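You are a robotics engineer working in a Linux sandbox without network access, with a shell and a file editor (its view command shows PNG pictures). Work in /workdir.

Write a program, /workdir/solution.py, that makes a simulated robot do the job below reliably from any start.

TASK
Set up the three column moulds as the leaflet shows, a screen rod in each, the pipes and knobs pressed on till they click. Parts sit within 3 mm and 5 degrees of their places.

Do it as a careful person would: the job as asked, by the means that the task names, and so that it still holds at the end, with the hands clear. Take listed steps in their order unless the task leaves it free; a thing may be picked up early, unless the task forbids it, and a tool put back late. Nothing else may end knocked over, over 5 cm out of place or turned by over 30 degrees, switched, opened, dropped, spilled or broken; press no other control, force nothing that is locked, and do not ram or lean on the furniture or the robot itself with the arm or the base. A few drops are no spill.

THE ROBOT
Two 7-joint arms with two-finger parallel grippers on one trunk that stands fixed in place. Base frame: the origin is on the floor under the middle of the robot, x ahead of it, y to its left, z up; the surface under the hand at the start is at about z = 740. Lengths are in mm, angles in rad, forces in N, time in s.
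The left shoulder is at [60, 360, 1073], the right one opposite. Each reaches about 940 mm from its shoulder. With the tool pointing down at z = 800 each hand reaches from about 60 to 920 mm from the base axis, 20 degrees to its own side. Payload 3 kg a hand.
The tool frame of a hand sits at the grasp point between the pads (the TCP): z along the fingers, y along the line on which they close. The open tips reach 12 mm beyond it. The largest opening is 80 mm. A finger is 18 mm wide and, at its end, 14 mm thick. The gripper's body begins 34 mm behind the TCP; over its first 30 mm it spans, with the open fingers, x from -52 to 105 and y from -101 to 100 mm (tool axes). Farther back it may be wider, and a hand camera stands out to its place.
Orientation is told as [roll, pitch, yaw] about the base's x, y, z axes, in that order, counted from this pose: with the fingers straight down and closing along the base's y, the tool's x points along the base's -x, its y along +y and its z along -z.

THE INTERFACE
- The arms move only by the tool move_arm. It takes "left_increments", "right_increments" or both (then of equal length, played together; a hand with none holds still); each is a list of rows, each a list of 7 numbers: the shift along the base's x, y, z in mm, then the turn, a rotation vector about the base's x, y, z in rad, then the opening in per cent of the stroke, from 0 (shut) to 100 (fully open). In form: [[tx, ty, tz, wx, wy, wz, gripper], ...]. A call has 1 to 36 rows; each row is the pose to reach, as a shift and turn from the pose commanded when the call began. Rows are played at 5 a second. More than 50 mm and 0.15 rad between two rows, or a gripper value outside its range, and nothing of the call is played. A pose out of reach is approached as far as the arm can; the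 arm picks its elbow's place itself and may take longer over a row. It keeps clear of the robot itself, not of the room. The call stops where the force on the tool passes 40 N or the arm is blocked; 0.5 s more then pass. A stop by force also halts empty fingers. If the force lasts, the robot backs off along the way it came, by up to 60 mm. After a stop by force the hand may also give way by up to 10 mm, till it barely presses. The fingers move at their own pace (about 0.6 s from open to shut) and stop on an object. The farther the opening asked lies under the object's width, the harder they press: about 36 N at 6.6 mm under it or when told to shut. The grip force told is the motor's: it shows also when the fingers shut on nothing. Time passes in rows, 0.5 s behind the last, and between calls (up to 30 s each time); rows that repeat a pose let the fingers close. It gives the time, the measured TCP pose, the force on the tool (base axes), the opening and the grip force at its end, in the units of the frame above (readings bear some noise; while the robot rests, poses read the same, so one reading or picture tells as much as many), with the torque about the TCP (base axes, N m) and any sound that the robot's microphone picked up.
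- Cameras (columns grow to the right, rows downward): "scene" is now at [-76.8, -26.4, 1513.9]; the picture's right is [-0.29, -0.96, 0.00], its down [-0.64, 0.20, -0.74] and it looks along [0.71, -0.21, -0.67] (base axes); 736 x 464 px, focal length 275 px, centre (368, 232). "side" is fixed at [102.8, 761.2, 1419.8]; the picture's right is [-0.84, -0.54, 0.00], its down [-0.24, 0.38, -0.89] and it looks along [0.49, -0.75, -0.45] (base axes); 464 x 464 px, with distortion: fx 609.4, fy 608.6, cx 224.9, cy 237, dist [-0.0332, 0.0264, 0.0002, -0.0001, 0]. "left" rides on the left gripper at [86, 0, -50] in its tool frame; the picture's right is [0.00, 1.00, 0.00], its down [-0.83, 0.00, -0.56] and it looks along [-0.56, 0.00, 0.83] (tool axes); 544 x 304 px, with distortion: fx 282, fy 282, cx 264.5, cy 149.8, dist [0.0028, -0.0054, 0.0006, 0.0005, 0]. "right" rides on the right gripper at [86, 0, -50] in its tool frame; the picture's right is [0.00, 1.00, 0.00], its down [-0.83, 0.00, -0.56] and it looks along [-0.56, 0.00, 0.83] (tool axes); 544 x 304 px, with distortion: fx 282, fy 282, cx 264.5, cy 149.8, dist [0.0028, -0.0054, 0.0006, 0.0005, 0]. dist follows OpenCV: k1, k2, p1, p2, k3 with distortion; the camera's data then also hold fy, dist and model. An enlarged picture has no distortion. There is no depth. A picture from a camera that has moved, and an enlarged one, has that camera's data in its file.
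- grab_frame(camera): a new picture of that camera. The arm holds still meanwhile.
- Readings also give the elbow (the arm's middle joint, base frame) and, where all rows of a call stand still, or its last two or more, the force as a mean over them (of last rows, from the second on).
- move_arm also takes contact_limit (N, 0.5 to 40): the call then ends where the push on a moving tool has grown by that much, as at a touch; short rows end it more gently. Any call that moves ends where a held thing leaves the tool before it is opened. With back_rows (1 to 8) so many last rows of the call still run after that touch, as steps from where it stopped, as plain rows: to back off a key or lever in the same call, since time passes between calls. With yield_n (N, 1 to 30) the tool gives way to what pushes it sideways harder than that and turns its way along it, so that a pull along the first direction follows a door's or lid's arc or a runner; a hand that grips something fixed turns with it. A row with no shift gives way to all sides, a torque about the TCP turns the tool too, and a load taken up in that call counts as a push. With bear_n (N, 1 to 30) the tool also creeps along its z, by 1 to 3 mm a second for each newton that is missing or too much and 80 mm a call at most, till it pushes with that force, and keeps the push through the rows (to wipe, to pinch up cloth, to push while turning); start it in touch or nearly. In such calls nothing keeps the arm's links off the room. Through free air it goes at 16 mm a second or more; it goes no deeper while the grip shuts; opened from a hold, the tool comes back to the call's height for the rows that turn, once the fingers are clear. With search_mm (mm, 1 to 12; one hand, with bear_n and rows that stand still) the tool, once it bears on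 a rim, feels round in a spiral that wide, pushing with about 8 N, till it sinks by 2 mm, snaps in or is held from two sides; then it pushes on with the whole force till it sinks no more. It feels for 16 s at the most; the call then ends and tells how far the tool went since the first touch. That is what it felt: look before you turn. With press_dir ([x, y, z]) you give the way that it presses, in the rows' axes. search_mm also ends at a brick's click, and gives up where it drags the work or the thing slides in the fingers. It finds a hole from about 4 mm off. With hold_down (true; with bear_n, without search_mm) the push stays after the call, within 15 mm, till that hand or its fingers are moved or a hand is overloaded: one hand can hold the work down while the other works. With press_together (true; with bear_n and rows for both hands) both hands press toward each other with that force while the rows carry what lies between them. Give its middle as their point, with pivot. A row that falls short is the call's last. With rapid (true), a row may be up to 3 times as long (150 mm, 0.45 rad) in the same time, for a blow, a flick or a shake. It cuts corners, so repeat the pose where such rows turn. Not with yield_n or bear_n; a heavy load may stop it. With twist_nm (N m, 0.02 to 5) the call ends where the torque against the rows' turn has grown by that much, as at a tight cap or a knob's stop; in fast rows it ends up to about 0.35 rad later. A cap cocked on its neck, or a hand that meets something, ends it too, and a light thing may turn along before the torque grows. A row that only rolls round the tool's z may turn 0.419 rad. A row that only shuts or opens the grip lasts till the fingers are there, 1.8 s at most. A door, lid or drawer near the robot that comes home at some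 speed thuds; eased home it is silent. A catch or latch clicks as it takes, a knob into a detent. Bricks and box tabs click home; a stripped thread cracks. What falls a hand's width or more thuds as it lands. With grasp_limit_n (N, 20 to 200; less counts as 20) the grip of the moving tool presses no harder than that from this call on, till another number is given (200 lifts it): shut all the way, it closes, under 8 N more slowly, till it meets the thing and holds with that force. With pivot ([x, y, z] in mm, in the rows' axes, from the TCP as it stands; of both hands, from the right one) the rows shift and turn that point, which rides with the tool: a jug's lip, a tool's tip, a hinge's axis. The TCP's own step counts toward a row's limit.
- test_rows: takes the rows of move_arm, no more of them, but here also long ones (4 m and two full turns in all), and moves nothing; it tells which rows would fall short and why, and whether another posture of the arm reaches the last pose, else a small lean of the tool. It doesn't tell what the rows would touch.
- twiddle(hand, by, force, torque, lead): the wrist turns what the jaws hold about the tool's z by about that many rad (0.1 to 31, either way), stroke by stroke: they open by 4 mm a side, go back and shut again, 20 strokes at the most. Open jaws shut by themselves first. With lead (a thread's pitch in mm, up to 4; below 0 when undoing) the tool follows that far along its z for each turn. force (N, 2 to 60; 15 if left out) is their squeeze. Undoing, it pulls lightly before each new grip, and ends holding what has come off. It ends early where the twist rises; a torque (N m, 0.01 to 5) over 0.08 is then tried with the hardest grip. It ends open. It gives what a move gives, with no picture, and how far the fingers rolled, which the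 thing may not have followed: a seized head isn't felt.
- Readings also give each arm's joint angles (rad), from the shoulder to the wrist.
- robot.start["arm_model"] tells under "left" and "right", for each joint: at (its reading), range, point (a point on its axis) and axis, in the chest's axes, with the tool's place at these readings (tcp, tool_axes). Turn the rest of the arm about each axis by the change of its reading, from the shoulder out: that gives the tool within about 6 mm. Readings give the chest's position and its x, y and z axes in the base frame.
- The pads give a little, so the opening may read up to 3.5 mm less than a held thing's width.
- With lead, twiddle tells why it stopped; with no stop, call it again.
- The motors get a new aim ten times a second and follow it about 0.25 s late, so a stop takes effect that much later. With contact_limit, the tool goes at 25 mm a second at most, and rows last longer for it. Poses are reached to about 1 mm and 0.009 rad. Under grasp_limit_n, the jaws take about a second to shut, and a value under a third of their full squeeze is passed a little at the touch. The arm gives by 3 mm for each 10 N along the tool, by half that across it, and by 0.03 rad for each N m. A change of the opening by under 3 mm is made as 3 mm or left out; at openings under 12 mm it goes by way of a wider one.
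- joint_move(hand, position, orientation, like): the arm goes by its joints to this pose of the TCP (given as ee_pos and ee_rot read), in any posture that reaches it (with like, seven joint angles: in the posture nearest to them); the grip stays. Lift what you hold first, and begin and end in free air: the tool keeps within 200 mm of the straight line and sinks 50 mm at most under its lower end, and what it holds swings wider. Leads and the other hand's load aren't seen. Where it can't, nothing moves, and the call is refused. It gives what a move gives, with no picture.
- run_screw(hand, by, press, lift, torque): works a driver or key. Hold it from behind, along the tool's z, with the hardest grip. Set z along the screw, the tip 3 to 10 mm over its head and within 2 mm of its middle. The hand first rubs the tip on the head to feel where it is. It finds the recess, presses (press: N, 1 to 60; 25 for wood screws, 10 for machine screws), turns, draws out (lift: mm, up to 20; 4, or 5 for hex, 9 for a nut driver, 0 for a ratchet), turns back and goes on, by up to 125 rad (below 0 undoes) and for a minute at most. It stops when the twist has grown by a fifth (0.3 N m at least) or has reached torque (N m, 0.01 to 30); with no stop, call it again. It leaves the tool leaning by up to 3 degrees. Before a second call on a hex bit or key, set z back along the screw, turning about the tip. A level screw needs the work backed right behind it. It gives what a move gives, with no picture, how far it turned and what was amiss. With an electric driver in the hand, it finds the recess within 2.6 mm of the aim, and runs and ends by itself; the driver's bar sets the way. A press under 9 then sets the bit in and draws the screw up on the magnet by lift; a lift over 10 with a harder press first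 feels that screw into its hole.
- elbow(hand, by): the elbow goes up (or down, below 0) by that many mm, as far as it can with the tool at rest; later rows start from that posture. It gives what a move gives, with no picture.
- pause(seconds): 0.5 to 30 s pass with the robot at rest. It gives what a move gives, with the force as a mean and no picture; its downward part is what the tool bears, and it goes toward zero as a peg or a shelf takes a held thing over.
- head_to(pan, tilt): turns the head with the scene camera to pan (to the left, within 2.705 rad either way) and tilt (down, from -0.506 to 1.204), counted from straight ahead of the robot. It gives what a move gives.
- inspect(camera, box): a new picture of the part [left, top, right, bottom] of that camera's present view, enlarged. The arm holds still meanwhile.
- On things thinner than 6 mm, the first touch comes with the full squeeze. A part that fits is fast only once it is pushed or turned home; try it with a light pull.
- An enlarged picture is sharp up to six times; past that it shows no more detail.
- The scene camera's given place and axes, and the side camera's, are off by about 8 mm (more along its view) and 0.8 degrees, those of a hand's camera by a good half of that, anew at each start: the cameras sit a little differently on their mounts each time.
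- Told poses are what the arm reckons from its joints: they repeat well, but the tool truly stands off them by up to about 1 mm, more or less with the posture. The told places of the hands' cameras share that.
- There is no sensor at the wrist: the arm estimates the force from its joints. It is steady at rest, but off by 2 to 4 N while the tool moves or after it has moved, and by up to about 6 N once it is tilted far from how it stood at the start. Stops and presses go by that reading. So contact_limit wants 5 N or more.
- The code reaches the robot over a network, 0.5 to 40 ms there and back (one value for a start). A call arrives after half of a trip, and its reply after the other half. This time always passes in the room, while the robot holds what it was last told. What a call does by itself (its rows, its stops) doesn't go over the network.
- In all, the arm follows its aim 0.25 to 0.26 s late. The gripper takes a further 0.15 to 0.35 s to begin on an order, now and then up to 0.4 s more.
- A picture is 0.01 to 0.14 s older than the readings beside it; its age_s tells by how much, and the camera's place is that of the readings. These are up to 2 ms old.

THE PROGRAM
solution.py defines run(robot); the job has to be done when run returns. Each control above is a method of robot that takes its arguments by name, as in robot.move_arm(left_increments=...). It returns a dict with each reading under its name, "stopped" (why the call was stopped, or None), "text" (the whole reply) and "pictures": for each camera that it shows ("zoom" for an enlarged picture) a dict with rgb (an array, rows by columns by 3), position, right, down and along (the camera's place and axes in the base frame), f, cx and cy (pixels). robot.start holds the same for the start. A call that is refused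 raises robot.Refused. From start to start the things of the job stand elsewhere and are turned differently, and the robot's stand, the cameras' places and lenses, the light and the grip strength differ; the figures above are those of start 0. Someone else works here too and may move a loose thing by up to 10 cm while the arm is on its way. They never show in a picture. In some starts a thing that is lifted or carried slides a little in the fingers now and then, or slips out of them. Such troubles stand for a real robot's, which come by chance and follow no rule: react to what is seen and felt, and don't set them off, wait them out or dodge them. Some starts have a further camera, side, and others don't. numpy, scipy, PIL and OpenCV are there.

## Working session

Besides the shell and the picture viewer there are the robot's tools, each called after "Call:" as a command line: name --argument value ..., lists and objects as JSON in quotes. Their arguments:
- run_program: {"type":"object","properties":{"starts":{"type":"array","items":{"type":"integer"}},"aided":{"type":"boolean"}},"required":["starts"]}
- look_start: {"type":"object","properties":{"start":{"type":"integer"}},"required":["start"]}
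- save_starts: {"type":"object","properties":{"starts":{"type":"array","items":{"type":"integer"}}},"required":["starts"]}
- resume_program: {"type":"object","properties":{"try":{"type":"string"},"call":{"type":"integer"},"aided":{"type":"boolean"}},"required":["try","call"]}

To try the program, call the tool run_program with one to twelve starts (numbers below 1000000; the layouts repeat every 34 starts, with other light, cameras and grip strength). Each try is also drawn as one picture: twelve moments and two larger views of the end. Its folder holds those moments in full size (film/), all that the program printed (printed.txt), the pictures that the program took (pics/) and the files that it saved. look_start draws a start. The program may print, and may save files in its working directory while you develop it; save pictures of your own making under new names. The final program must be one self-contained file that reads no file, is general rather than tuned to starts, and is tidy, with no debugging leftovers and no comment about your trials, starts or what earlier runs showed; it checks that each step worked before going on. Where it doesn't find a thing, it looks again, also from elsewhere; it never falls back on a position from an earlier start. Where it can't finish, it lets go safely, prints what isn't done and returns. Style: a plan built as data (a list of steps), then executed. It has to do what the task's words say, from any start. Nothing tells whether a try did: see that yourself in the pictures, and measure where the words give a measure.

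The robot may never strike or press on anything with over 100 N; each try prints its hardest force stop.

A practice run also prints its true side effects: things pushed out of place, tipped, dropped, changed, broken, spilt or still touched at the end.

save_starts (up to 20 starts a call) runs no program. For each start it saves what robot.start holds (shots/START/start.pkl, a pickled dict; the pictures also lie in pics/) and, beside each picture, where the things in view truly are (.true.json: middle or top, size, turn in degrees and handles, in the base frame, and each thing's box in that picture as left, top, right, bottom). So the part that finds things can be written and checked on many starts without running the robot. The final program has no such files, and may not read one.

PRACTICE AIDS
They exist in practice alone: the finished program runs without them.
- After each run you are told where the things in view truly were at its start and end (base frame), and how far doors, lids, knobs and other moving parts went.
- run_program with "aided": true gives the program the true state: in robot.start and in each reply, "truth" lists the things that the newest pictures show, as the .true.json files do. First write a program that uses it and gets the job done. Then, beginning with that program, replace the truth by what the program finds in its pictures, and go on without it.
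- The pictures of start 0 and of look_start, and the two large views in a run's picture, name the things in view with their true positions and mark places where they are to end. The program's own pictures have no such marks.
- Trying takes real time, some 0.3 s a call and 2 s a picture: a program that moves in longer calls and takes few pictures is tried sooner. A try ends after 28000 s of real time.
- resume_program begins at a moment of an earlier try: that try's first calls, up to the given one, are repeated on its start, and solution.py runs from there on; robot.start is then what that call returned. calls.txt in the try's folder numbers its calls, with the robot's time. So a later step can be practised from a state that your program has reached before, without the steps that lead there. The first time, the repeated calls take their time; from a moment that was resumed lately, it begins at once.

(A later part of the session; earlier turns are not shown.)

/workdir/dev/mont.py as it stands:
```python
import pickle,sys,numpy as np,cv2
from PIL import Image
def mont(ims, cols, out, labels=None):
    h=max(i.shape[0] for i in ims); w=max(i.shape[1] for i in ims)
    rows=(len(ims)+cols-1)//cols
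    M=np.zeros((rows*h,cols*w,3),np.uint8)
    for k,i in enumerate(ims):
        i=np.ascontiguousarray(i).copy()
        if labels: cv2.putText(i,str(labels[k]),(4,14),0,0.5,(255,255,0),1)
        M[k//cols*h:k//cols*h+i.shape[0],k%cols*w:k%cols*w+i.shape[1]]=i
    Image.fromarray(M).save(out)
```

```bash
cd /workdir && cat dev/wrap.py build.py dev/x_fall.py dev/ed.py dev/off.py
```

```text
# ================================================================ development wrapper
import pickle, time, base64, zlib, traceback
np.set_printoptions(precision=2, suppress=True, linewidth=200)
SH = {s.name: s for s in [*KIT, BASE]}
class D: calls = 0; t = 0; truth = None; n = 0; job = None; seen = {}; shots = []
def log(*a):
    with open('log.txt', 'a') as h: print('%4d %5.0f' % (D.calls, D.t), *a, file=h)
_print = print
def print(*a, **k):
    if 'file' not in k: log('PRINT', *a)
    _print(*a, **k)
class Spy:
    def __init__(s, robot): s.r = robot; s.start = robot.start; s.Refused = robot.Refused
    def __getattr__(s, name):
        def call(**k):
            r = getattr(s.r, name)(**k); D.calls += 1; D.t = r.get('t', D.t)
            if r.get('truth'): D.truth = r['truth']
            x = [l for l in r['text'].split('\n') if l.startswith(('heard', 'stops'))]
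            x = [l for l in x if l.startswith('heard')]
            if (r.get('stopped') and 'by as much' not in r['stopped']) or x: log('      !', (r.get('stopped') or '')[:90], x)
            return r
        return call
def draw(v, things, others=None, window=0.6):
    im = np.uint8(v.rgb).copy(); k = 2
    im = cv2.resize(im, None, fx=k, fy=k, interpolation=cv2.INTER_CUBIC)
    for t in things:
        e, _ = v.edges(t, window, v.cover([o for o in (things if others is None else others) if o is not t]))
        if e is None: continue
        for u, w, g in zip(v.project(e.points), e.weights, e.gaps):
            cv2.circle(im, tuple(np.int32(((u + .5) * k - .5) * 16)), 12, (0, 255, 255) if w > .25 and abs(g) < window else (255, 0, 0), -1, cv2.LINE_AA, 4)
    return cv2.rotate(im, cv2.ROTATE_180)
def save(im, tag): cv2.imwrite('v%04d_%s.jpg' % (D.calls, tag), im[..., ::-1], [cv2.IMWRITE_JPEG_QUALITY, 85])
def tdiff(t):
    c = [x for x in D.truth or [] if x['name'].split()[-1] == t.shape.name]
    if not c: return ''
    mid = apply(t.pose, (0, 0, t.shape.height / 2)); x = min(c, key=lambda x: norm(mid - x['centre']))
    return 'true%s tilt %s d=%s' % (x['centre'], x.get('tilt'), mid - x['centre'])
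def patch(cls, name):
    def deco(f):
        old = getattr(cls, name)
        setattr(cls, name, lambda self, *a, **k: f(old, self, *a, **k))
    return deco
def six(p): return '%s %s' % (place_of(p), (turn_of(p) * 1000).round())
def foot(arm): return arm.pose() @ arm.held
class Pk(pickle.Pickler):
    def persistent_id(s, o):
        if isinstance(o, Shape): return o.name
        if isinstance(o, Spy): return 'robot'
        if o is _Job: return 'class _Job'
        if isinstance(o, type) and globals().get(o.__name__) is o and o.__module__ == _Job.__module__: return 'class ' + o.__name__
def dump(o, f):
    with open(f, 'wb') as h: Pk(h).dump(o)
@patch(Job, 'survey')
def _(old, s):
    t0 = time.process_time(); old(s); b = s.bench
    log('survey cpu %.0f' % (time.process_time() - t0), 'base', six(b.base.pose), 'cam', six(s.right.camera.error), 'missing', [k.name for k in KIT if b.missing(k)])
    log(' '.join('%s%s' % (t.shape.name[0], place_of(t.pose)[:2].round(1)) for t in b.loose()))
@patch(Job, 'calibrate_left')
def _(old, s): old(s); log('left cam', six(s.left.camera.error))
@patch(Job, 'perform')
def _(old, s, step):
    if step in s.placed: return
    keep = [(a.reply, a.wide) for a in s.arms]
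    for a in s.arms:
        a.reply = {k: v for k, v in a.reply.items() if k not in ('pictures', 'truth')}; a.wide = dict(a.wide, rgb=np.zeros(a.wide['rgb'].shape, np.uint8))
    dump(s, 'state_%04d.pkl' % D.calls)
    log('== STEP', PLAN.index(step), step.shape.name, step.y); old(s, step)
@patch(Job, 'fetch')
def _(old, s, leg):
    log('fetch', leg.arm.side, leg.thing.shape.name, place_of(leg.source)[:2], 'lean %.2f' % tilt_of(leg.grip @ DOWN), 'hold', leg.hold.width, leg.hold.short, 'final' if leg.final else place_of(leg.goal)[:2], 'cost %.0f' % leg.cost)
    old(s, leg); a = leg.arm
    log('   held', six(a.held @ leg.grip), 'w', a.reading('gripper_width'), 'grip', a.reading('gripper_force'))
@patch(Job, 'sight')
def _(old, s, leg, things):
    p = leg.thing.pose
    try: return old(s, leg, things)
    finally:
        m = D.view.match(leg.thing, s.bench.things)
        log('   sight', place_of(leg.thing.pose)[:2] - place_of(p)[:2], '%.2f %.2f' % m, tdiff(leg.thing))
        if m.share < .7 or len(things) > 1: save(draw(D.view, s.bench.things, window=1), 'sight')
@patch(Arm, 'look')
def _(old, s, points=None):
    D.view = v = old(s, points)
    if KEEP: dump((np.uint8(v.rgb), {k: x for k, x in v.__dict__.items() if k != 'rgb'}, D.job.bench and D.job.bench.things, s.load, s.held, D.truth), 'view_%04d.pkl' % D.calls)
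    return v
@patch(Job, 'study_load')
def _(old, s, arm, view):
    h = arm.held
    try: part = old(s, arm, view)
    except Trouble: save(draw(view, [Thing(arm.load.shape, view.tool @ h)]), 'lost'); raise
    a, b = view.tool @ h, part.pose
    log('   inhand', place_of(b) - place_of(a), (turn_of(b @ inv(a)) * 1000).round(), '%.2f %.2f' % view.match(part, []), tdiff(part))
    D.part = part; return part
@patch(Job, 'take_aim')
def _(old, s, arm, step, seat):
    g = old(s, arm, step, seat); d = shift(*place_of(g) - place_of(seat))
    G = [Thing(t.shape, d @ t.pose) for t in s.guides(step)]; O = [D.part, *G] + [t for t in s.bench.things if t not in s.guides(step)]
    log('   aim', place_of(d), ['%.2f %.2f' % D.view.match(t, O) for t in G]); D.goal = g
    save(draw(D.view, [D.part, *G], O), 'aim'); return g
def state(a):
    o = 'F %s' % a.reading('force')
    if a.load and getattr(D, 'goal', None) is not None and distance(foot(a), D.goal) < 20: o += ' foot %s tilt %.0f' % (place_of(foot(a)) - place_of(D.goal), 1000 * tilt_of(foot(a)))
    else: o += ' tcp %s' % place_of(a.pose())
    return o + ' w %.1f' % a.reading('gripper_width')
@patch(Job, 'thread')
def _(old, s, arm, *a):
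    t0, f0 = arm.reading('ft_torque'), arm.reading('force'); r = old(s, arm, *a)
    log('   thread', r, 'dT', arm.reading('ft_torque') - t0, 'dF', arm.reading('force') - f0, state(arm)); return r
@patch(Job, 'line_up')
def _(old, s, arm, *a): old(s, arm, *a); log('   lined', state(arm))
@patch(Arm, 'lower')
def _(old, s, *a, **k): r = old(s, *a, **k); log('   lower', r, state(s)); return r
@patch(Arm, 'play')
def _(old, s, poses, **k):
    r = old(s, poses, **k)
    if getattr(D, 'pressing', 0): D.fs.append(round(float(s.reading('force')[2])))
    return r
@patch(Arm, 'press')
def _(old, s, *a, **k):
    D.pressing, D.fs = 1, []; r = old(s, *a, **k); D.pressing = 0; log('   press', D.fs, s.snapped, state(s)); return r
@patch(Arm, 'grips')
def _(old, s, hold):
    r = old(s, hold)
    if not r: log('   NOGRIP', state(s))
    return r
_fit = fit
def fit(views, things, *a, **k):
    _fit(views, things, *a, **k); D.fitted = things[0]
@patch(Job, 'check_seat')
def _(old, s, arm, part):
    seat = part.pose; D.fitted = part
    try: old(s, arm, part)
    finally:
        t = D.fitted; O = [o for o in s.bench.things if o is not part]
        log('   seat', place_of(t.pose) - place_of(seat), (turn_of(t.pose @ inv(seat)) * 1000).round(), '%.2f %.2f' % D.view.match(t, O), tdiff(t))
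        save(draw(D.view, [t], O), 'seat')
@patch(Job, 'find_missing')
def _(old, s):
    m = [k.name for k in KIT if s.bench.missing(k)]
    if m: log('   missing', m)
    r = old(s)
    if m: log('   still missing', [k.name for k in KIT if s.bench.missing(k)], 'after', len(r), 'views')
    for x in D.truth or []:
        if m and x.get('tilt', 0) > 5: log('      tilted', x['name'], x['centre'], x['tilt'])
    return r
@patch(Bench, 'suspects')
def _(old, s, view, shape):
    t0 = time.process_time(); r = old(s, view, shape)
    log('   suspects', shape.name, ['%s %.0f (%.2f %.2f)' % (t.middle(), np.degrees(tilt_of(t.pose)), *view.match(t, s.things)) for t in r], 'cpu %.0f' % (time.process_time() - t0))
    save(draw(view, r + s.things, window=1.2), 'susp'); return r
@patch(Bench, 'identify')
def _(old, s, views, suspect):
    t0 = time.process_time(); n = len(s.things); old(s, views, suspect); ok = len(s.things) > n
    t = s.things[-1] if ok else suspect
    log('   identify', t.shape.name, ok, t.middle(), 'tilt %.0f head %.0f' % (np.degrees(tilt_of(t.pose)), np.degrees(np.arctan2(t.pose[1, 2], t.pose[0, 2]))), 'rate %.2f' % s.rate(views, t), len(views), tdiff(t), 'cpu %.0f' % (time.process_time() - t0))
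    save(np.hstack([draw(v, [t], s.things)[::2, ::2] for v in views]), 'ident')
@patch(Planner, 'righting')
def _(old, s, part):
    t0 = time.process_time(); leg = old(s, part)
    log('   righting', part.shape.name, '%.0f' % np.degrees(tilt_of(part.pose)), leg and ('%s to tilt %.0f lift %.1f lean %.0f > %.0f' % (leg.thing.shape.name, np.degrees(tilt_of(leg.goal)), apply(leg.goal, leg.thing.shape.corners)[:, 2].min() - BENCH, np.degrees(tilt_of(leg.source @ leg.grip @ DOWN)), np.degrees(tilt_of(leg.goal @ leg.grip @ DOWN)))), 'cpu %.0f' % (time.process_time() - t0))
    return leg
@patch(Job, 'let_go')
def _(old, s, arm, *a):
    part = arm.load; log('   let go', state(arm)); old(s, arm, *a)
_run, _Job = run, Job
def run(robot):
    spy = Spy(robot); global Job
    class Up(pickle.Unpickler):
        def persistent_load(s, n): return spy if n == 'robot' else globals()[n[6:]] if n.startswith('class ') else SH[n]
    if STATE:
        import io
        job = Up(io.BytesIO(zlib.decompress(base64.b64decode(STATE)))).load(); D.calls = CALL0
    else: job = _Job(spy)
    D.job = job; Job = lambda r: job
    if STATE: _Job.survey = lambda s: None
    if STEPS is not None:
        f = _Job.perform; _Job.perform = lambda s, st: f(s, st) if PLAN.index(st) < STEPS else None
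    t0 = time.time()
    try: _run(spy)
    except Exception: print(traceback.format_exc())
    print('END placed', len(job.placed), 'real %.0f s' % (time.time() - t0), 'cpu %.0f' % time.process_time())
"""build.py final | dev [steps=N] [state=FILE] [verbose=1] [keep=1] [extra=FILE]"""
import sys,glob,base64,zlib,re
o=dict(a.split('=') for a in sys.argv[2:])
s=''.join(open(f).read().strip('\n')+'\n\n\n' for f in sorted(glob.glob('src/[a-y]_*.py'))).rstrip('\n')+'\n'
if sys.argv[1]=='dev':
    st=base64.b64encode(zlib.compress(open(o['state'],'rb').read())).decode() if 'state' in o else None
    c0=int(re.findall(r'state_(\d+)',o['state'])[0]) if st else 0
    s+='\nSTEPS=%s; VERBOSE=%s; KEEP=%s; CALL0=%d; STATE=%r\n'%(o.get('steps'),o.get('verbose',0),o.get('keep',0),c0,st)+open('dev/wrap.py').read()
    if 'extra' in o: s+=open(o['extra']).read()
open('solution.py','w').write(s); compile(s,'solution.py','exec'); print(len(s.split('\n')),'lines')

def topple(job, shape, tilt, height, lean):
    bench = job.bench; P = Planner(bench, job.arms); arm = job.right; hold = shape.holds[0]
    best = None
    for lean in (lean, lean / 2, 0):
      grip = grip_of(hold, lean)
      for part in bench.loose(shape):
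        if part.fallen(): continue
        cloud = bench.cloud([part]); take = P.stance(arm, shape.turns, part.pose, hold, grip, cloud)
        if take and (best is None or take[0] < best.cost): best = Leg(take[0], arm, part, hold, grip, take[1], None, False)
      if best: break
    else: log('no take'); return
    part = best.thing; cloud = bench.cloud([part]); tilt = min(np.radians(tilt), 1.35 + abs(lean))
    lie = shift(z=height) @ shape.lie(tilt)
    lie = shift(z=lift_off_bench(shift(z=BENCH) @ lie @ grip, 80)) @ lie
    for spot in P.spots(part, 1.5, cloud)[:60] + P.spots(part, 0, cloud):
        if spot[0, 3] < 650: continue
        put = P.stance(arm, shape.turns, spot, hold, lie @ grip, cloud)
        if put and arm.reaches([best.source @ grip, put[1] @ lie @ grip]): break
    else: log('no spot'); return
    leg = best._replace(goal=put[1] @ lie); job.fetch(leg)
    arm.travel(leg.goal @ inv(arm.held), bench); job.let_go(arm, leg.goal); bench.things.remove(part); job.focus = leg.goal
    arm.robot.pause(seconds=3)
_perform = _Job.perform
def scenario(s, step):
    if not hasattr(D, 'scen'):
        D.scen = SCEN[int(min(t.pose[0, 3] for t in s.bench.loose(BUNG)) > KEY)]
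    if PLAN.index(step) in D.scen and step not in s.placed and not (STATE and D.calls == CALL0):
        log('== TOPPLE', step.shape.name, D.scen[PLAN.index(step)])
        try: topple(s, step.shape, *D.scen[PLAN.index(step)])
        except Trouble as t: log('topple trouble', t)
    _perform(s, step)
_Job.perform = scenario
def sub(p,*pairs):
    s=open(p).read()
    for a,b in pairs:
        assert a in s,(p,a); s=s.replace(a,b)
    open(p,'w').write(s)
def cut(p,a,b,new):
    s=open(p).read(); i=s.index(a); j=s.index(b,i+1) if b else len(s)
    open(p,'w').write(s[:i]+new+s[j:])
import sys,pickle,time,glob,io; sys.path.insert(0,'dev')
from mont import mont
for _f in sorted(glob.glob('src/[a-y]_*.py')): exec(compile(open(_f).read(),_f,'exec'))
np.set_printoptions(precision=2,suppress=True,linewidth=160)
SH={s.name:s for s in [*KIT,BASE]}; _Job=Job
class Up(pickle.Unpickler):
    def persistent_load(s,n): return None if n=='robot' else globals()[n[6:]] if n.startswith('class ') else SH[n]
def load(f): return Up(open(f,'rb')).load()
def view(f):
    rgb,d,things,ld,held,truth=load(f); v=View.__new__(View); v.__dict__.update(d); v.rgb=np.float32(rgb)
    v.things,v.load,v.held,v.truth=things,ld,held,truth; return v
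def draw(v,things,others=None,window=0.6,k=1):
    im=cv2.resize(np.uint8(v.rgb),None,fx=k,fy=k,interpolation=cv2.INTER_CUBIC)
    for t in things:
        e,_=v.edges(t,window,v.cover([o for o in (things if others is None else others) if o is not t]))
        if e is None: continue
        for u,w,g in zip(v.project(e.points),e.weights,e.gaps):
            cv2.circle(im,tuple(np.int32(((u+.5)*k-.5)*16)),10,(0,255,255) if w>.3 and abs(g)<window else (255,0,0),-1,cv2.LINE_AA,4)
    return cv2.rotate(im,cv2.ROTATE_180)
def six(p): return '%s %s'%(place_of(p),(turn_of(p)*1000).round())
import json
from PIL import Image
MOUNT=shift(*CAMERA_PLACE)@spin(y=-0.596)@spin(z=np.pi/2)
def told(f):
    p=json.load(open(f)); ax=np.column_stack([p[n] for n in ('right','down','along')])
    return p,shift(*p['position'])@spin(*turn_of(ax))@inv(MOUNT)
def pic(f,camera,opening=80):
    p,tool=told(f); p['rgb']=np.array(Image.open(f[:-5]+'.png').convert('RGB'))
    return View(camera,p,tool,opening)
```

```bash
cd /workdir && cat dev/t23.py; echo ------; cat dev/t24.py; echo ------; cat dev/t9.py; echo -----; cat dev/t21.py; ls runs | tail -20; ls runs/022_start36 | head -30; tail -30 runs/022_start36/log.txt
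```

```text
exec(open('dev/off.py').read())
from multiprocessing import Pool
j=load(sorted(glob.glob('runs/022_start36/state_*.pkl'))[-1]); b=j.bench; P=Planner(b,j.arms)
sh=SH[sys.argv[1]]
def row(x):
    out=''
    for y in range(150,-111,-15):
        t=Thing(sh,shift(x,y,BENCH)); b.things=[b.base,t]
        if not b.holds(t.cloud(),0).all() or cKDTree(b.clutter[b.clutter[:,2]>745,:2]).query(t.cloud()[:,:2])[0].min()<3: out+='    .'; continue
        k=P.takes(t)
        out+=' %4s'%('-' if not k else k[0].arm.side[0]+'%.0f'%np.degrees(tilt_of(k[0].grip@DOWN))+'s'*(k[0].hold.short>0))
    return '%d %s'%(x,out)
print('   ',''.join(' %4d'%y for y in range(150,-111,-15)))
with Pool(2) as p: print('\n'.join(p.map(row,[900,890,880,870,860,850,840,830,815,800,770,740,710,680,650,620,590])))
------
exec(open('dev/off.py').read())
from multiprocessing import Pool
j=load(sorted(glob.glob('runs/022_start36/state_*.pkl'))[-1]); b=j.bench; P=Planner(b,j.arms)
low=float(sys.argv[1]); shorts=eval(sys.argv[2])
def row(x):
    out=''
    for y in range(135,-31,-15):
        t=Thing(BUNG,shift(x,y,BENCH)); b.things=[b.base,t]
        if not b.holds(t.cloud(),0).all() or cKDTree(b.clutter[b.clutter[:,2]>745,:2]).query(t.cloud()[:,:2])[0].min()<3: out+=' '*13+'.'; continue
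        c=b.cloud([t]); c=c[norm(c[:,:2]-(x,y),axis=1)<260]; best=(0,0,0,0); arm=j.left
        for short in shorts:
          for turn in np.radians(np.arange(0,360,5)):
            for sg in (1,-1):
              for lean in sg*np.arange(0.001,0.85,.025):
                tool=t.pose@spin(z=turn)@grip_of(Hold(44,7,low,short=short),lean)
                if arm.yaw(tool)[1]>YAW_PLAY: break
                if arm.slack(tool)>1.5:
                    best=max(best,(arm.clearance(tool,58,c),np.degrees(lean),short,np.degrees(wrap(turn)))); break
        out+=' %3.0f/%3.0f,%d,%3.0f'%best if best[0] else ' '*13+'-'
    return '%d %s'%(x,out)
print('   ',''.join(' %13d'%y for y in range(135,-31,-15)))
with Pool(2) as p: print('\n'.join(p.map(row,[897,890,880,870,860,850,840,830])))
------
exec(open('dev/t1.py').read())
import json
CL=pickle.load(open('dev/clutter.pkl','rb'))
class FakeRobot: pass
def load(s):
    r=FakeRobot(); r.start=pickle.load(open(f'shots/{s}/start.pkl','rb'))
    tr={}
    for f in glob.glob(f'shots/{s}/pics/*.true.json'):
        for t in json.load(open(f))['things']: tr[(t['name'],tuple(t['centre']))]=t
    b=Bench(Thing(BASE,shift(824.5,-310,740))); b.things+=truth_things(tr.values())
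    b.clutter,b.front,b.back=CL[s if s in CL and s!=3 else 10]
    A=[Arm(r,'right'),Arm(r,'left')]; A[0].wall=b.right_end(); return b,A
Z={BUNG:8,PIPE:30,YOKE:95,ROD:42,LID:132,KNOB:172}
if __name__=='__main__':
  for s in map(int,sys.argv[1:]):
    b,arms=load(s); P=Planner(b,arms); out=''; t0=time.time()
    for sh in Z:
        out+=' |'+sh.name
        for y in ([0] if sh is YOKE else SOCKETS):
            seat=b.base.pose@shift(0,y,Z[sh])
            for _ in range(5):
                leg=P.next_leg(sh,seat)
                if leg is None: out+=' NONE %s'%[place_of(t.pose)[:2] for t in b.loose(sh)]; b.loose(sh) and b.things.remove(b.loose(sh)[0]); break
                lean=tilt_of(leg.grip@DOWN); cl=b.cloud([leg.thing])
                g=[leg.arm.clearance(p@leg.grip,opening_of(leg.hold),cl) for p in (leg.source,leg.goal)]
                out+=' %s%s%.0f/%.0f,%.0f'%('' if leg.final else '[%s %s>%s]'%(leg.arm.side[0],leg.thing.shape.name,place_of(leg.goal)[:2].astype(int)),'F' if leg.hold.width==56 and sh is BUNG else '',np.degrees(lean),*g)+('s' if leg.hold.short else '')
                leg.thing.pose=leg.goal
                if leg.final: leg.thing.seated=True; break
    print(s,'%.0fs'%(time.time()-t0),out)
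-----
_a=open('dev/t9.py').read().split("if __name__")[0]; exec(_a)
Arm.reaches=lambda s,st: True
rng=np.random.default_rng(int(sys.argv[1])); import collections; R=collections.Counter()
for s in map(int,sys.argv[2:]):
    b,arms=load(s); P=Planner(b,arms); t0=time.time(); out=''; bad=0
    for sh in Z:
        ys=[0] if sh is YOKE else SOCKETS; k=0; when=rng.integers(len(ys)); out+=' |'+sh.name[0]
        for n in range(12):
            leg=P.next_leg(sh,b.base.pose@shift(0,ys[k],Z[sh]))
            if leg is None: out+=' NONE'; break
            if k==when:
                when=-1; part=leg.thing; old=part.pose; b.things.remove(part)
                for _ in range(200):
                    a=rng.uniform(0,7); part.pose=shift(*rng.uniform(30,100)*np.array([np.cos(a),np.sin(a)]))@old
                    if b.holds(part.cloud(),8).all() and cKDTree(b.cloud()[:,:2]).query(part.cloud()[:,:2])[0].min()>8: break
                else: part.pose=old
                b.things.append(part); out+=' (%s%s)'%(part.shape.name[0],place_of(part.pose)[:2].astype(int)); continue
            if leg.final: leg.thing.seated=True; k+=1; out+=' .'
            else: out+=' [%s]'%leg.thing.shape.name
            leg.thing.pose=leg.goal
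            if k==len(ys): break
        R[sh.name,k==len(ys)]+=1; bad+=k<len(ys) or n>7
        for t,y in zip([t for t in b.things if t.shape is sh],ys): t.pose=b.base.pose@shift(0,y,Z[sh]); t.seated=True
    if bad: print(s,out,'%.0fs'%(time.time()-t0),flush=True)
print(sorted(R.items()))
016_start13
017_start13
018_start13
019_start12
019_start18
020_start12
021_start12
022_start34
022_start35
022_start36
022_start38
022_start42
022_start44
022_start48
022_start49
022_start50
022_start51
022_start52
022_start53
023_start51
calls.txt
film
film.png
log.txt
pics
printed.txt
solution.py
state_0023.pkl
state_0040.pkl
state_0058.pkl
v0025_sight.jpg
v0032_aim.jpg
v0040_seat.jpg
v0042_sight.jpg
v0050_aim.jpg
v0058_seat.jpg
v0060_sight.jpg
v0073_sight.jpg
v0075_sight.jpg
v0078_susp.jpg
v0084_ident.jpg
  62   109    sight [-0.36 -0.15] 0.95 0.91 true[754.0, -95.0, 795.0] tilt 0 d=[-1.06  0.51  0.  ]
  64   112    lower True F [ 0.3 -1.2  0.2] tcp [753.5 -95.2 835.9] w 68.5
  65   114    held [ 0.45  0.   -0.2 ] [-0.  1. -0.] w 49.6 grip 37.3
  67   118    inhand [0.07 0.57 0.77] [ 5. -4. -9.] 0.59 0.92 true[649.0, -87.0, 846.0] tilt 0 d=[-0.82 -0.12  0.06]
  69   121    lower True F [-0.8 -0.9  5.7] tcp [648.4 -88.7 836. ] w 49.6
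  69   121    let go F [-0.8 -0.9  5.7] tcp [648.4 -88.7 836. ] w 49.6
  71   125 fetch right bung [837.84  -2.82] lean 0.47 hold 44 0.0 final cost 69
  73   130    sight [-0.21 -0.4 ] 1.00 1.00 true[839.0, -3.0, 757.0] tilt 0 d=[-1.37 -0.22  0.  ]
  75   132    sight [0. 0.] 1.00 0.00 true[852.0, 64.0, 757.0] tilt 0 d=[-14.37 -67.22   0.  ]
  75   132 PRINT Trying again, as a part is not where it was.
  75   132    missing ['bung']
  78   140    suspects bung ['[857.89  95.19 757.  ] 0 (1.00 0.93)'] cpu 1
  84   147    identify bung True [857.47  95.26 757.05] tilt 0 head -105 rate 0.79 3 true[858.0, 95.0, 757.0] tilt 0 d=[-0.53  0.26  0.05] cpu 3
  84   147    still missing [] after 1 views
  84   147 PRINT Giving up, as no bung was found within reach.
  85   155 PRINT Not done: the bung at -80 mm along the base.
  85   155 PRINT Not done: the pipe at +80 mm along the base.
  85   155 PRINT Not done: the pipe at +0 mm along the base.
  85   155 PRINT Not done: the pipe at -80 mm along the base.
  85   155 PRINT Not done: the yoke at +0 mm along the base.
  85   155 PRINT Not done: the rod at +80 mm along the base.
  85   155 PRINT Not done: the rod at +0 mm along the base.
  85   155 PRINT Not done: the rod at -80 mm along the base.
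  85   155 PRINT Not done: the lid at +80 mm along the base.
  85   155 PRINT Not done: the lid at +0 mm along the base.
  85   155 PRINT Not done: the lid at -80 mm along the base.
  85   155 PRINT Not done: the knob at +80 mm along the base.
  85   155 PRINT Not done: the knob at +0 mm along the base.
  85   155 PRINT Not done: the knob at -80 mm along the base.
  85   155 PRINT END placed 2 real 299 s cpu 32
```

```bash
cd /workdir && time python dev/t24.py 24 '[2]'; python dev/t24.py 25 '[4]'; python dev/t24.py 26 '[0]'
```

```text
               135           120           105            90            75            60            45            30            15             0           -15           -30
897   17/ 24,2,-180  15/ 24,2,160  13/ 27,2,155  12/ 30,2,150   9/ 34,2,145   7/ 37,2,145   3/ 42,2,160             -             -             -             -             -
890   14/ 20,2,155  12/ 22,2,155  11/ 24,2,150   9/ 27,2,145   8/ 30,2,145   4/ 33,2,145   3/ 34,2,160   5/ 40,2,165             -             -             -             -
880    8/ 17,2,-180   8/ 19,2,150   6/ 20,2,150   5/ 23,2,145   4/ 24,2,145   3/ 32,2,-170   7/ 32,2,-180  13/ 34,2,175  15/ 37,2,170             -             -             -
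870    3/ 13,2,-180   2/ 14,2,155   2/ 16,2,150   2/ 19,2,145   0/ 20,2,145   5/ 26,2,-170   8/ 27,2,-175  12/ 29,2,175  15/ 30,2,165  18/ 34,2,165  17/ 39,2,155             -
860    3/ 10,2,-180   2/ 12,2,-180   1/ 13,2,-180             -             -   1/ 22,2,-170   7/ 23,2,-175  10/ 24,2,-180  13/ 26,2,165  19/ 29,2,160  24/ 32,2,155  22/ 37,2,155
850    5/  7,2,-180   5/  7,2,165   3/  9,2,165   1/ 12,2,160             -             -   3/ 17,2,-180   9/ 20,2,-180  13/ 22,2,170  18/ 24,2,160  24/ 27,2,155  30/ 30,2,150
840    8/  4,2,-180   7/  4,2,175   6/  6,2,175   5/  7,2,170   2/ 10,2,155   1/ 12,2,-180             -   6/ 16,2,175  11/ 17,2,170  17/ 20,2,160  23/ 23,2,150  30/ 26,2,145
830              .             .             .             .             .   3/  9,2,145   2/ 10,2,155   3/ 12,2,170   9/ 14,2,165  17/ 16,2,160  23/ 19,2,150  30/ 22,2,145
               135           120           105            90            75            60            45            30            15             0           -15           -30
897   17/ 23,4,-180  14/ 24,4,155  13/ 26,4,155  12/ 29,4,150   9/ 33,4,145   7/ 36,4,145   2/ 39,4,160             -             -             -             -             -
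890   14/ 20,4,-180  13/ 22,4,150  11/ 23,4,150  11/ 26,4,145   8/ 29,4,145   5/ 32,4,145   7/ 37,4,-180   5/ 39,4,170             -             -             -             -
880    8/ 16,4,-180   7/ 17,4,150   6/ 19,4,150   5/ 22,4,145   3/ 24,4,145   6/ 30,4,-170   7/ 30,4,-180  13/ 33,4,175  16/ 36,4,170  12/ 40,4,155             -             -
870    2/ 12,4,160   1/ 14,4,150   1/ 16,4,150   2/ 17,4,145             -   5/ 26,4,-170   9/ 27,4,-175  13/ 27,4,175  15/ 29,4,165  18/ 33,4,165  22/ 37,4,155             -
860    5/  9,4,-180   3/ 10,4,170   2/ 12,4,160   0/ 13,4,155             -   1/ 20,4,-170   7/ 22,4,-175  12/ 24,4,-180  14/ 24,4,170  19/ 27,4,160  25/ 30,4,155  29/ 34,4,150
850    7/  6,4,-180   6/  7,4,-180   4/  9,4,165   3/ 10,4,155   2/ 12,4,165   0/ 13,4,160   1/ 16,4,175   8/ 19,4,175  16/ 20,4,170  18/ 23,4,160  24/ 26,4,155  30/ 29,4,150
840    9/  3,4,-180   8/  4,4,-180   7/  6,4,-180   6/  7,4,-180   5/  9,4,-180   3/ 10,4,155   1/ 13,4,-180   5/ 16,4,175  11/ 17,4,165  18/ 19,4,160  23/ 22,4,150  30/ 24,4,145
830              .             .             .             .             .   3/  7,4,145   4/  9,4,160   2/ 12,4,160   8/ 13,4,165  16/ 16,4,160  23/ 17,4,150  30/ 20,4,145
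               135           120           105            90            75            60            45            30            15             0           -15           -30
897   19/ 24,0,-180  17/ 26,0,175  14/ 27,0,160  12/ 30,0,155   9/ 36,0,145   7/ 39,0,145   3/ 43,0,160             -             -             -             -             -
890   16/ 22,0,-180  15/ 23,0,-180  12/ 26,0,150  11/ 27,0,150  10/ 30,0,145   6/ 32,0,160   4/ 36,0,160   5/ 42,0,160             -             -             -             -
880   11/ 17,0,-180   9/ 19,0,150   8/ 22,0,150   8/ 23,0,145   5/ 26,0,145   4/ 33,0,-170   7/ 33,0,-180  13/ 36,0,175  13/ 39,0,165             -             -             -
870    4/ 14,0,-180   3/ 16,0,-180   2/ 17,0,150   2/ 19,0,145   1/ 22,0,145   5/ 27,0,-170   8/ 29,0,-175  15/ 29,0,175  17/ 32,0,170  19/ 34,0,160  14/ 40,0,155             -
860    4/ 10,0,-180   3/ 12,0,-180   2/ 13,0,175   0/ 14,0,150             -   4/ 22,0,-170  10/ 23,0,-175  12/ 24,0,175  16/ 26,0,165  21/ 29,0,160  25/ 33,0,155  24/ 37,0,155
850    7/  7,0,-180   6/  9,0,-180   5/ 10,0,-180   3/ 12,0,-180   1/ 13,0,160             -   4/ 19,0,-180  10/ 22,0,-180  14/ 23,0,170  20/ 24,0,160  27/ 27,0,155  30/ 32,0,150
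840    9/  4,0,-180   8/  6,0,-180   7/  7,0,-180   5/  9,0,-180   4/ 10,0,160   3/ 12,0,155   0/ 14,0,170   8/ 17,0,175  13/ 19,0,170  19/ 20,0,160  25/ 23,0,150  30/ 27,0,145
830              .             .             .             .             .   5/  9,0,155   4/ 10,0,165   3/ 13,0,170  11/ 14,0,165  18/ 17,0,160  24/ 20,0,150  30/ 23,0,145
real	0m10.926s
user	0m19.970s
sys	0m0.110s
```

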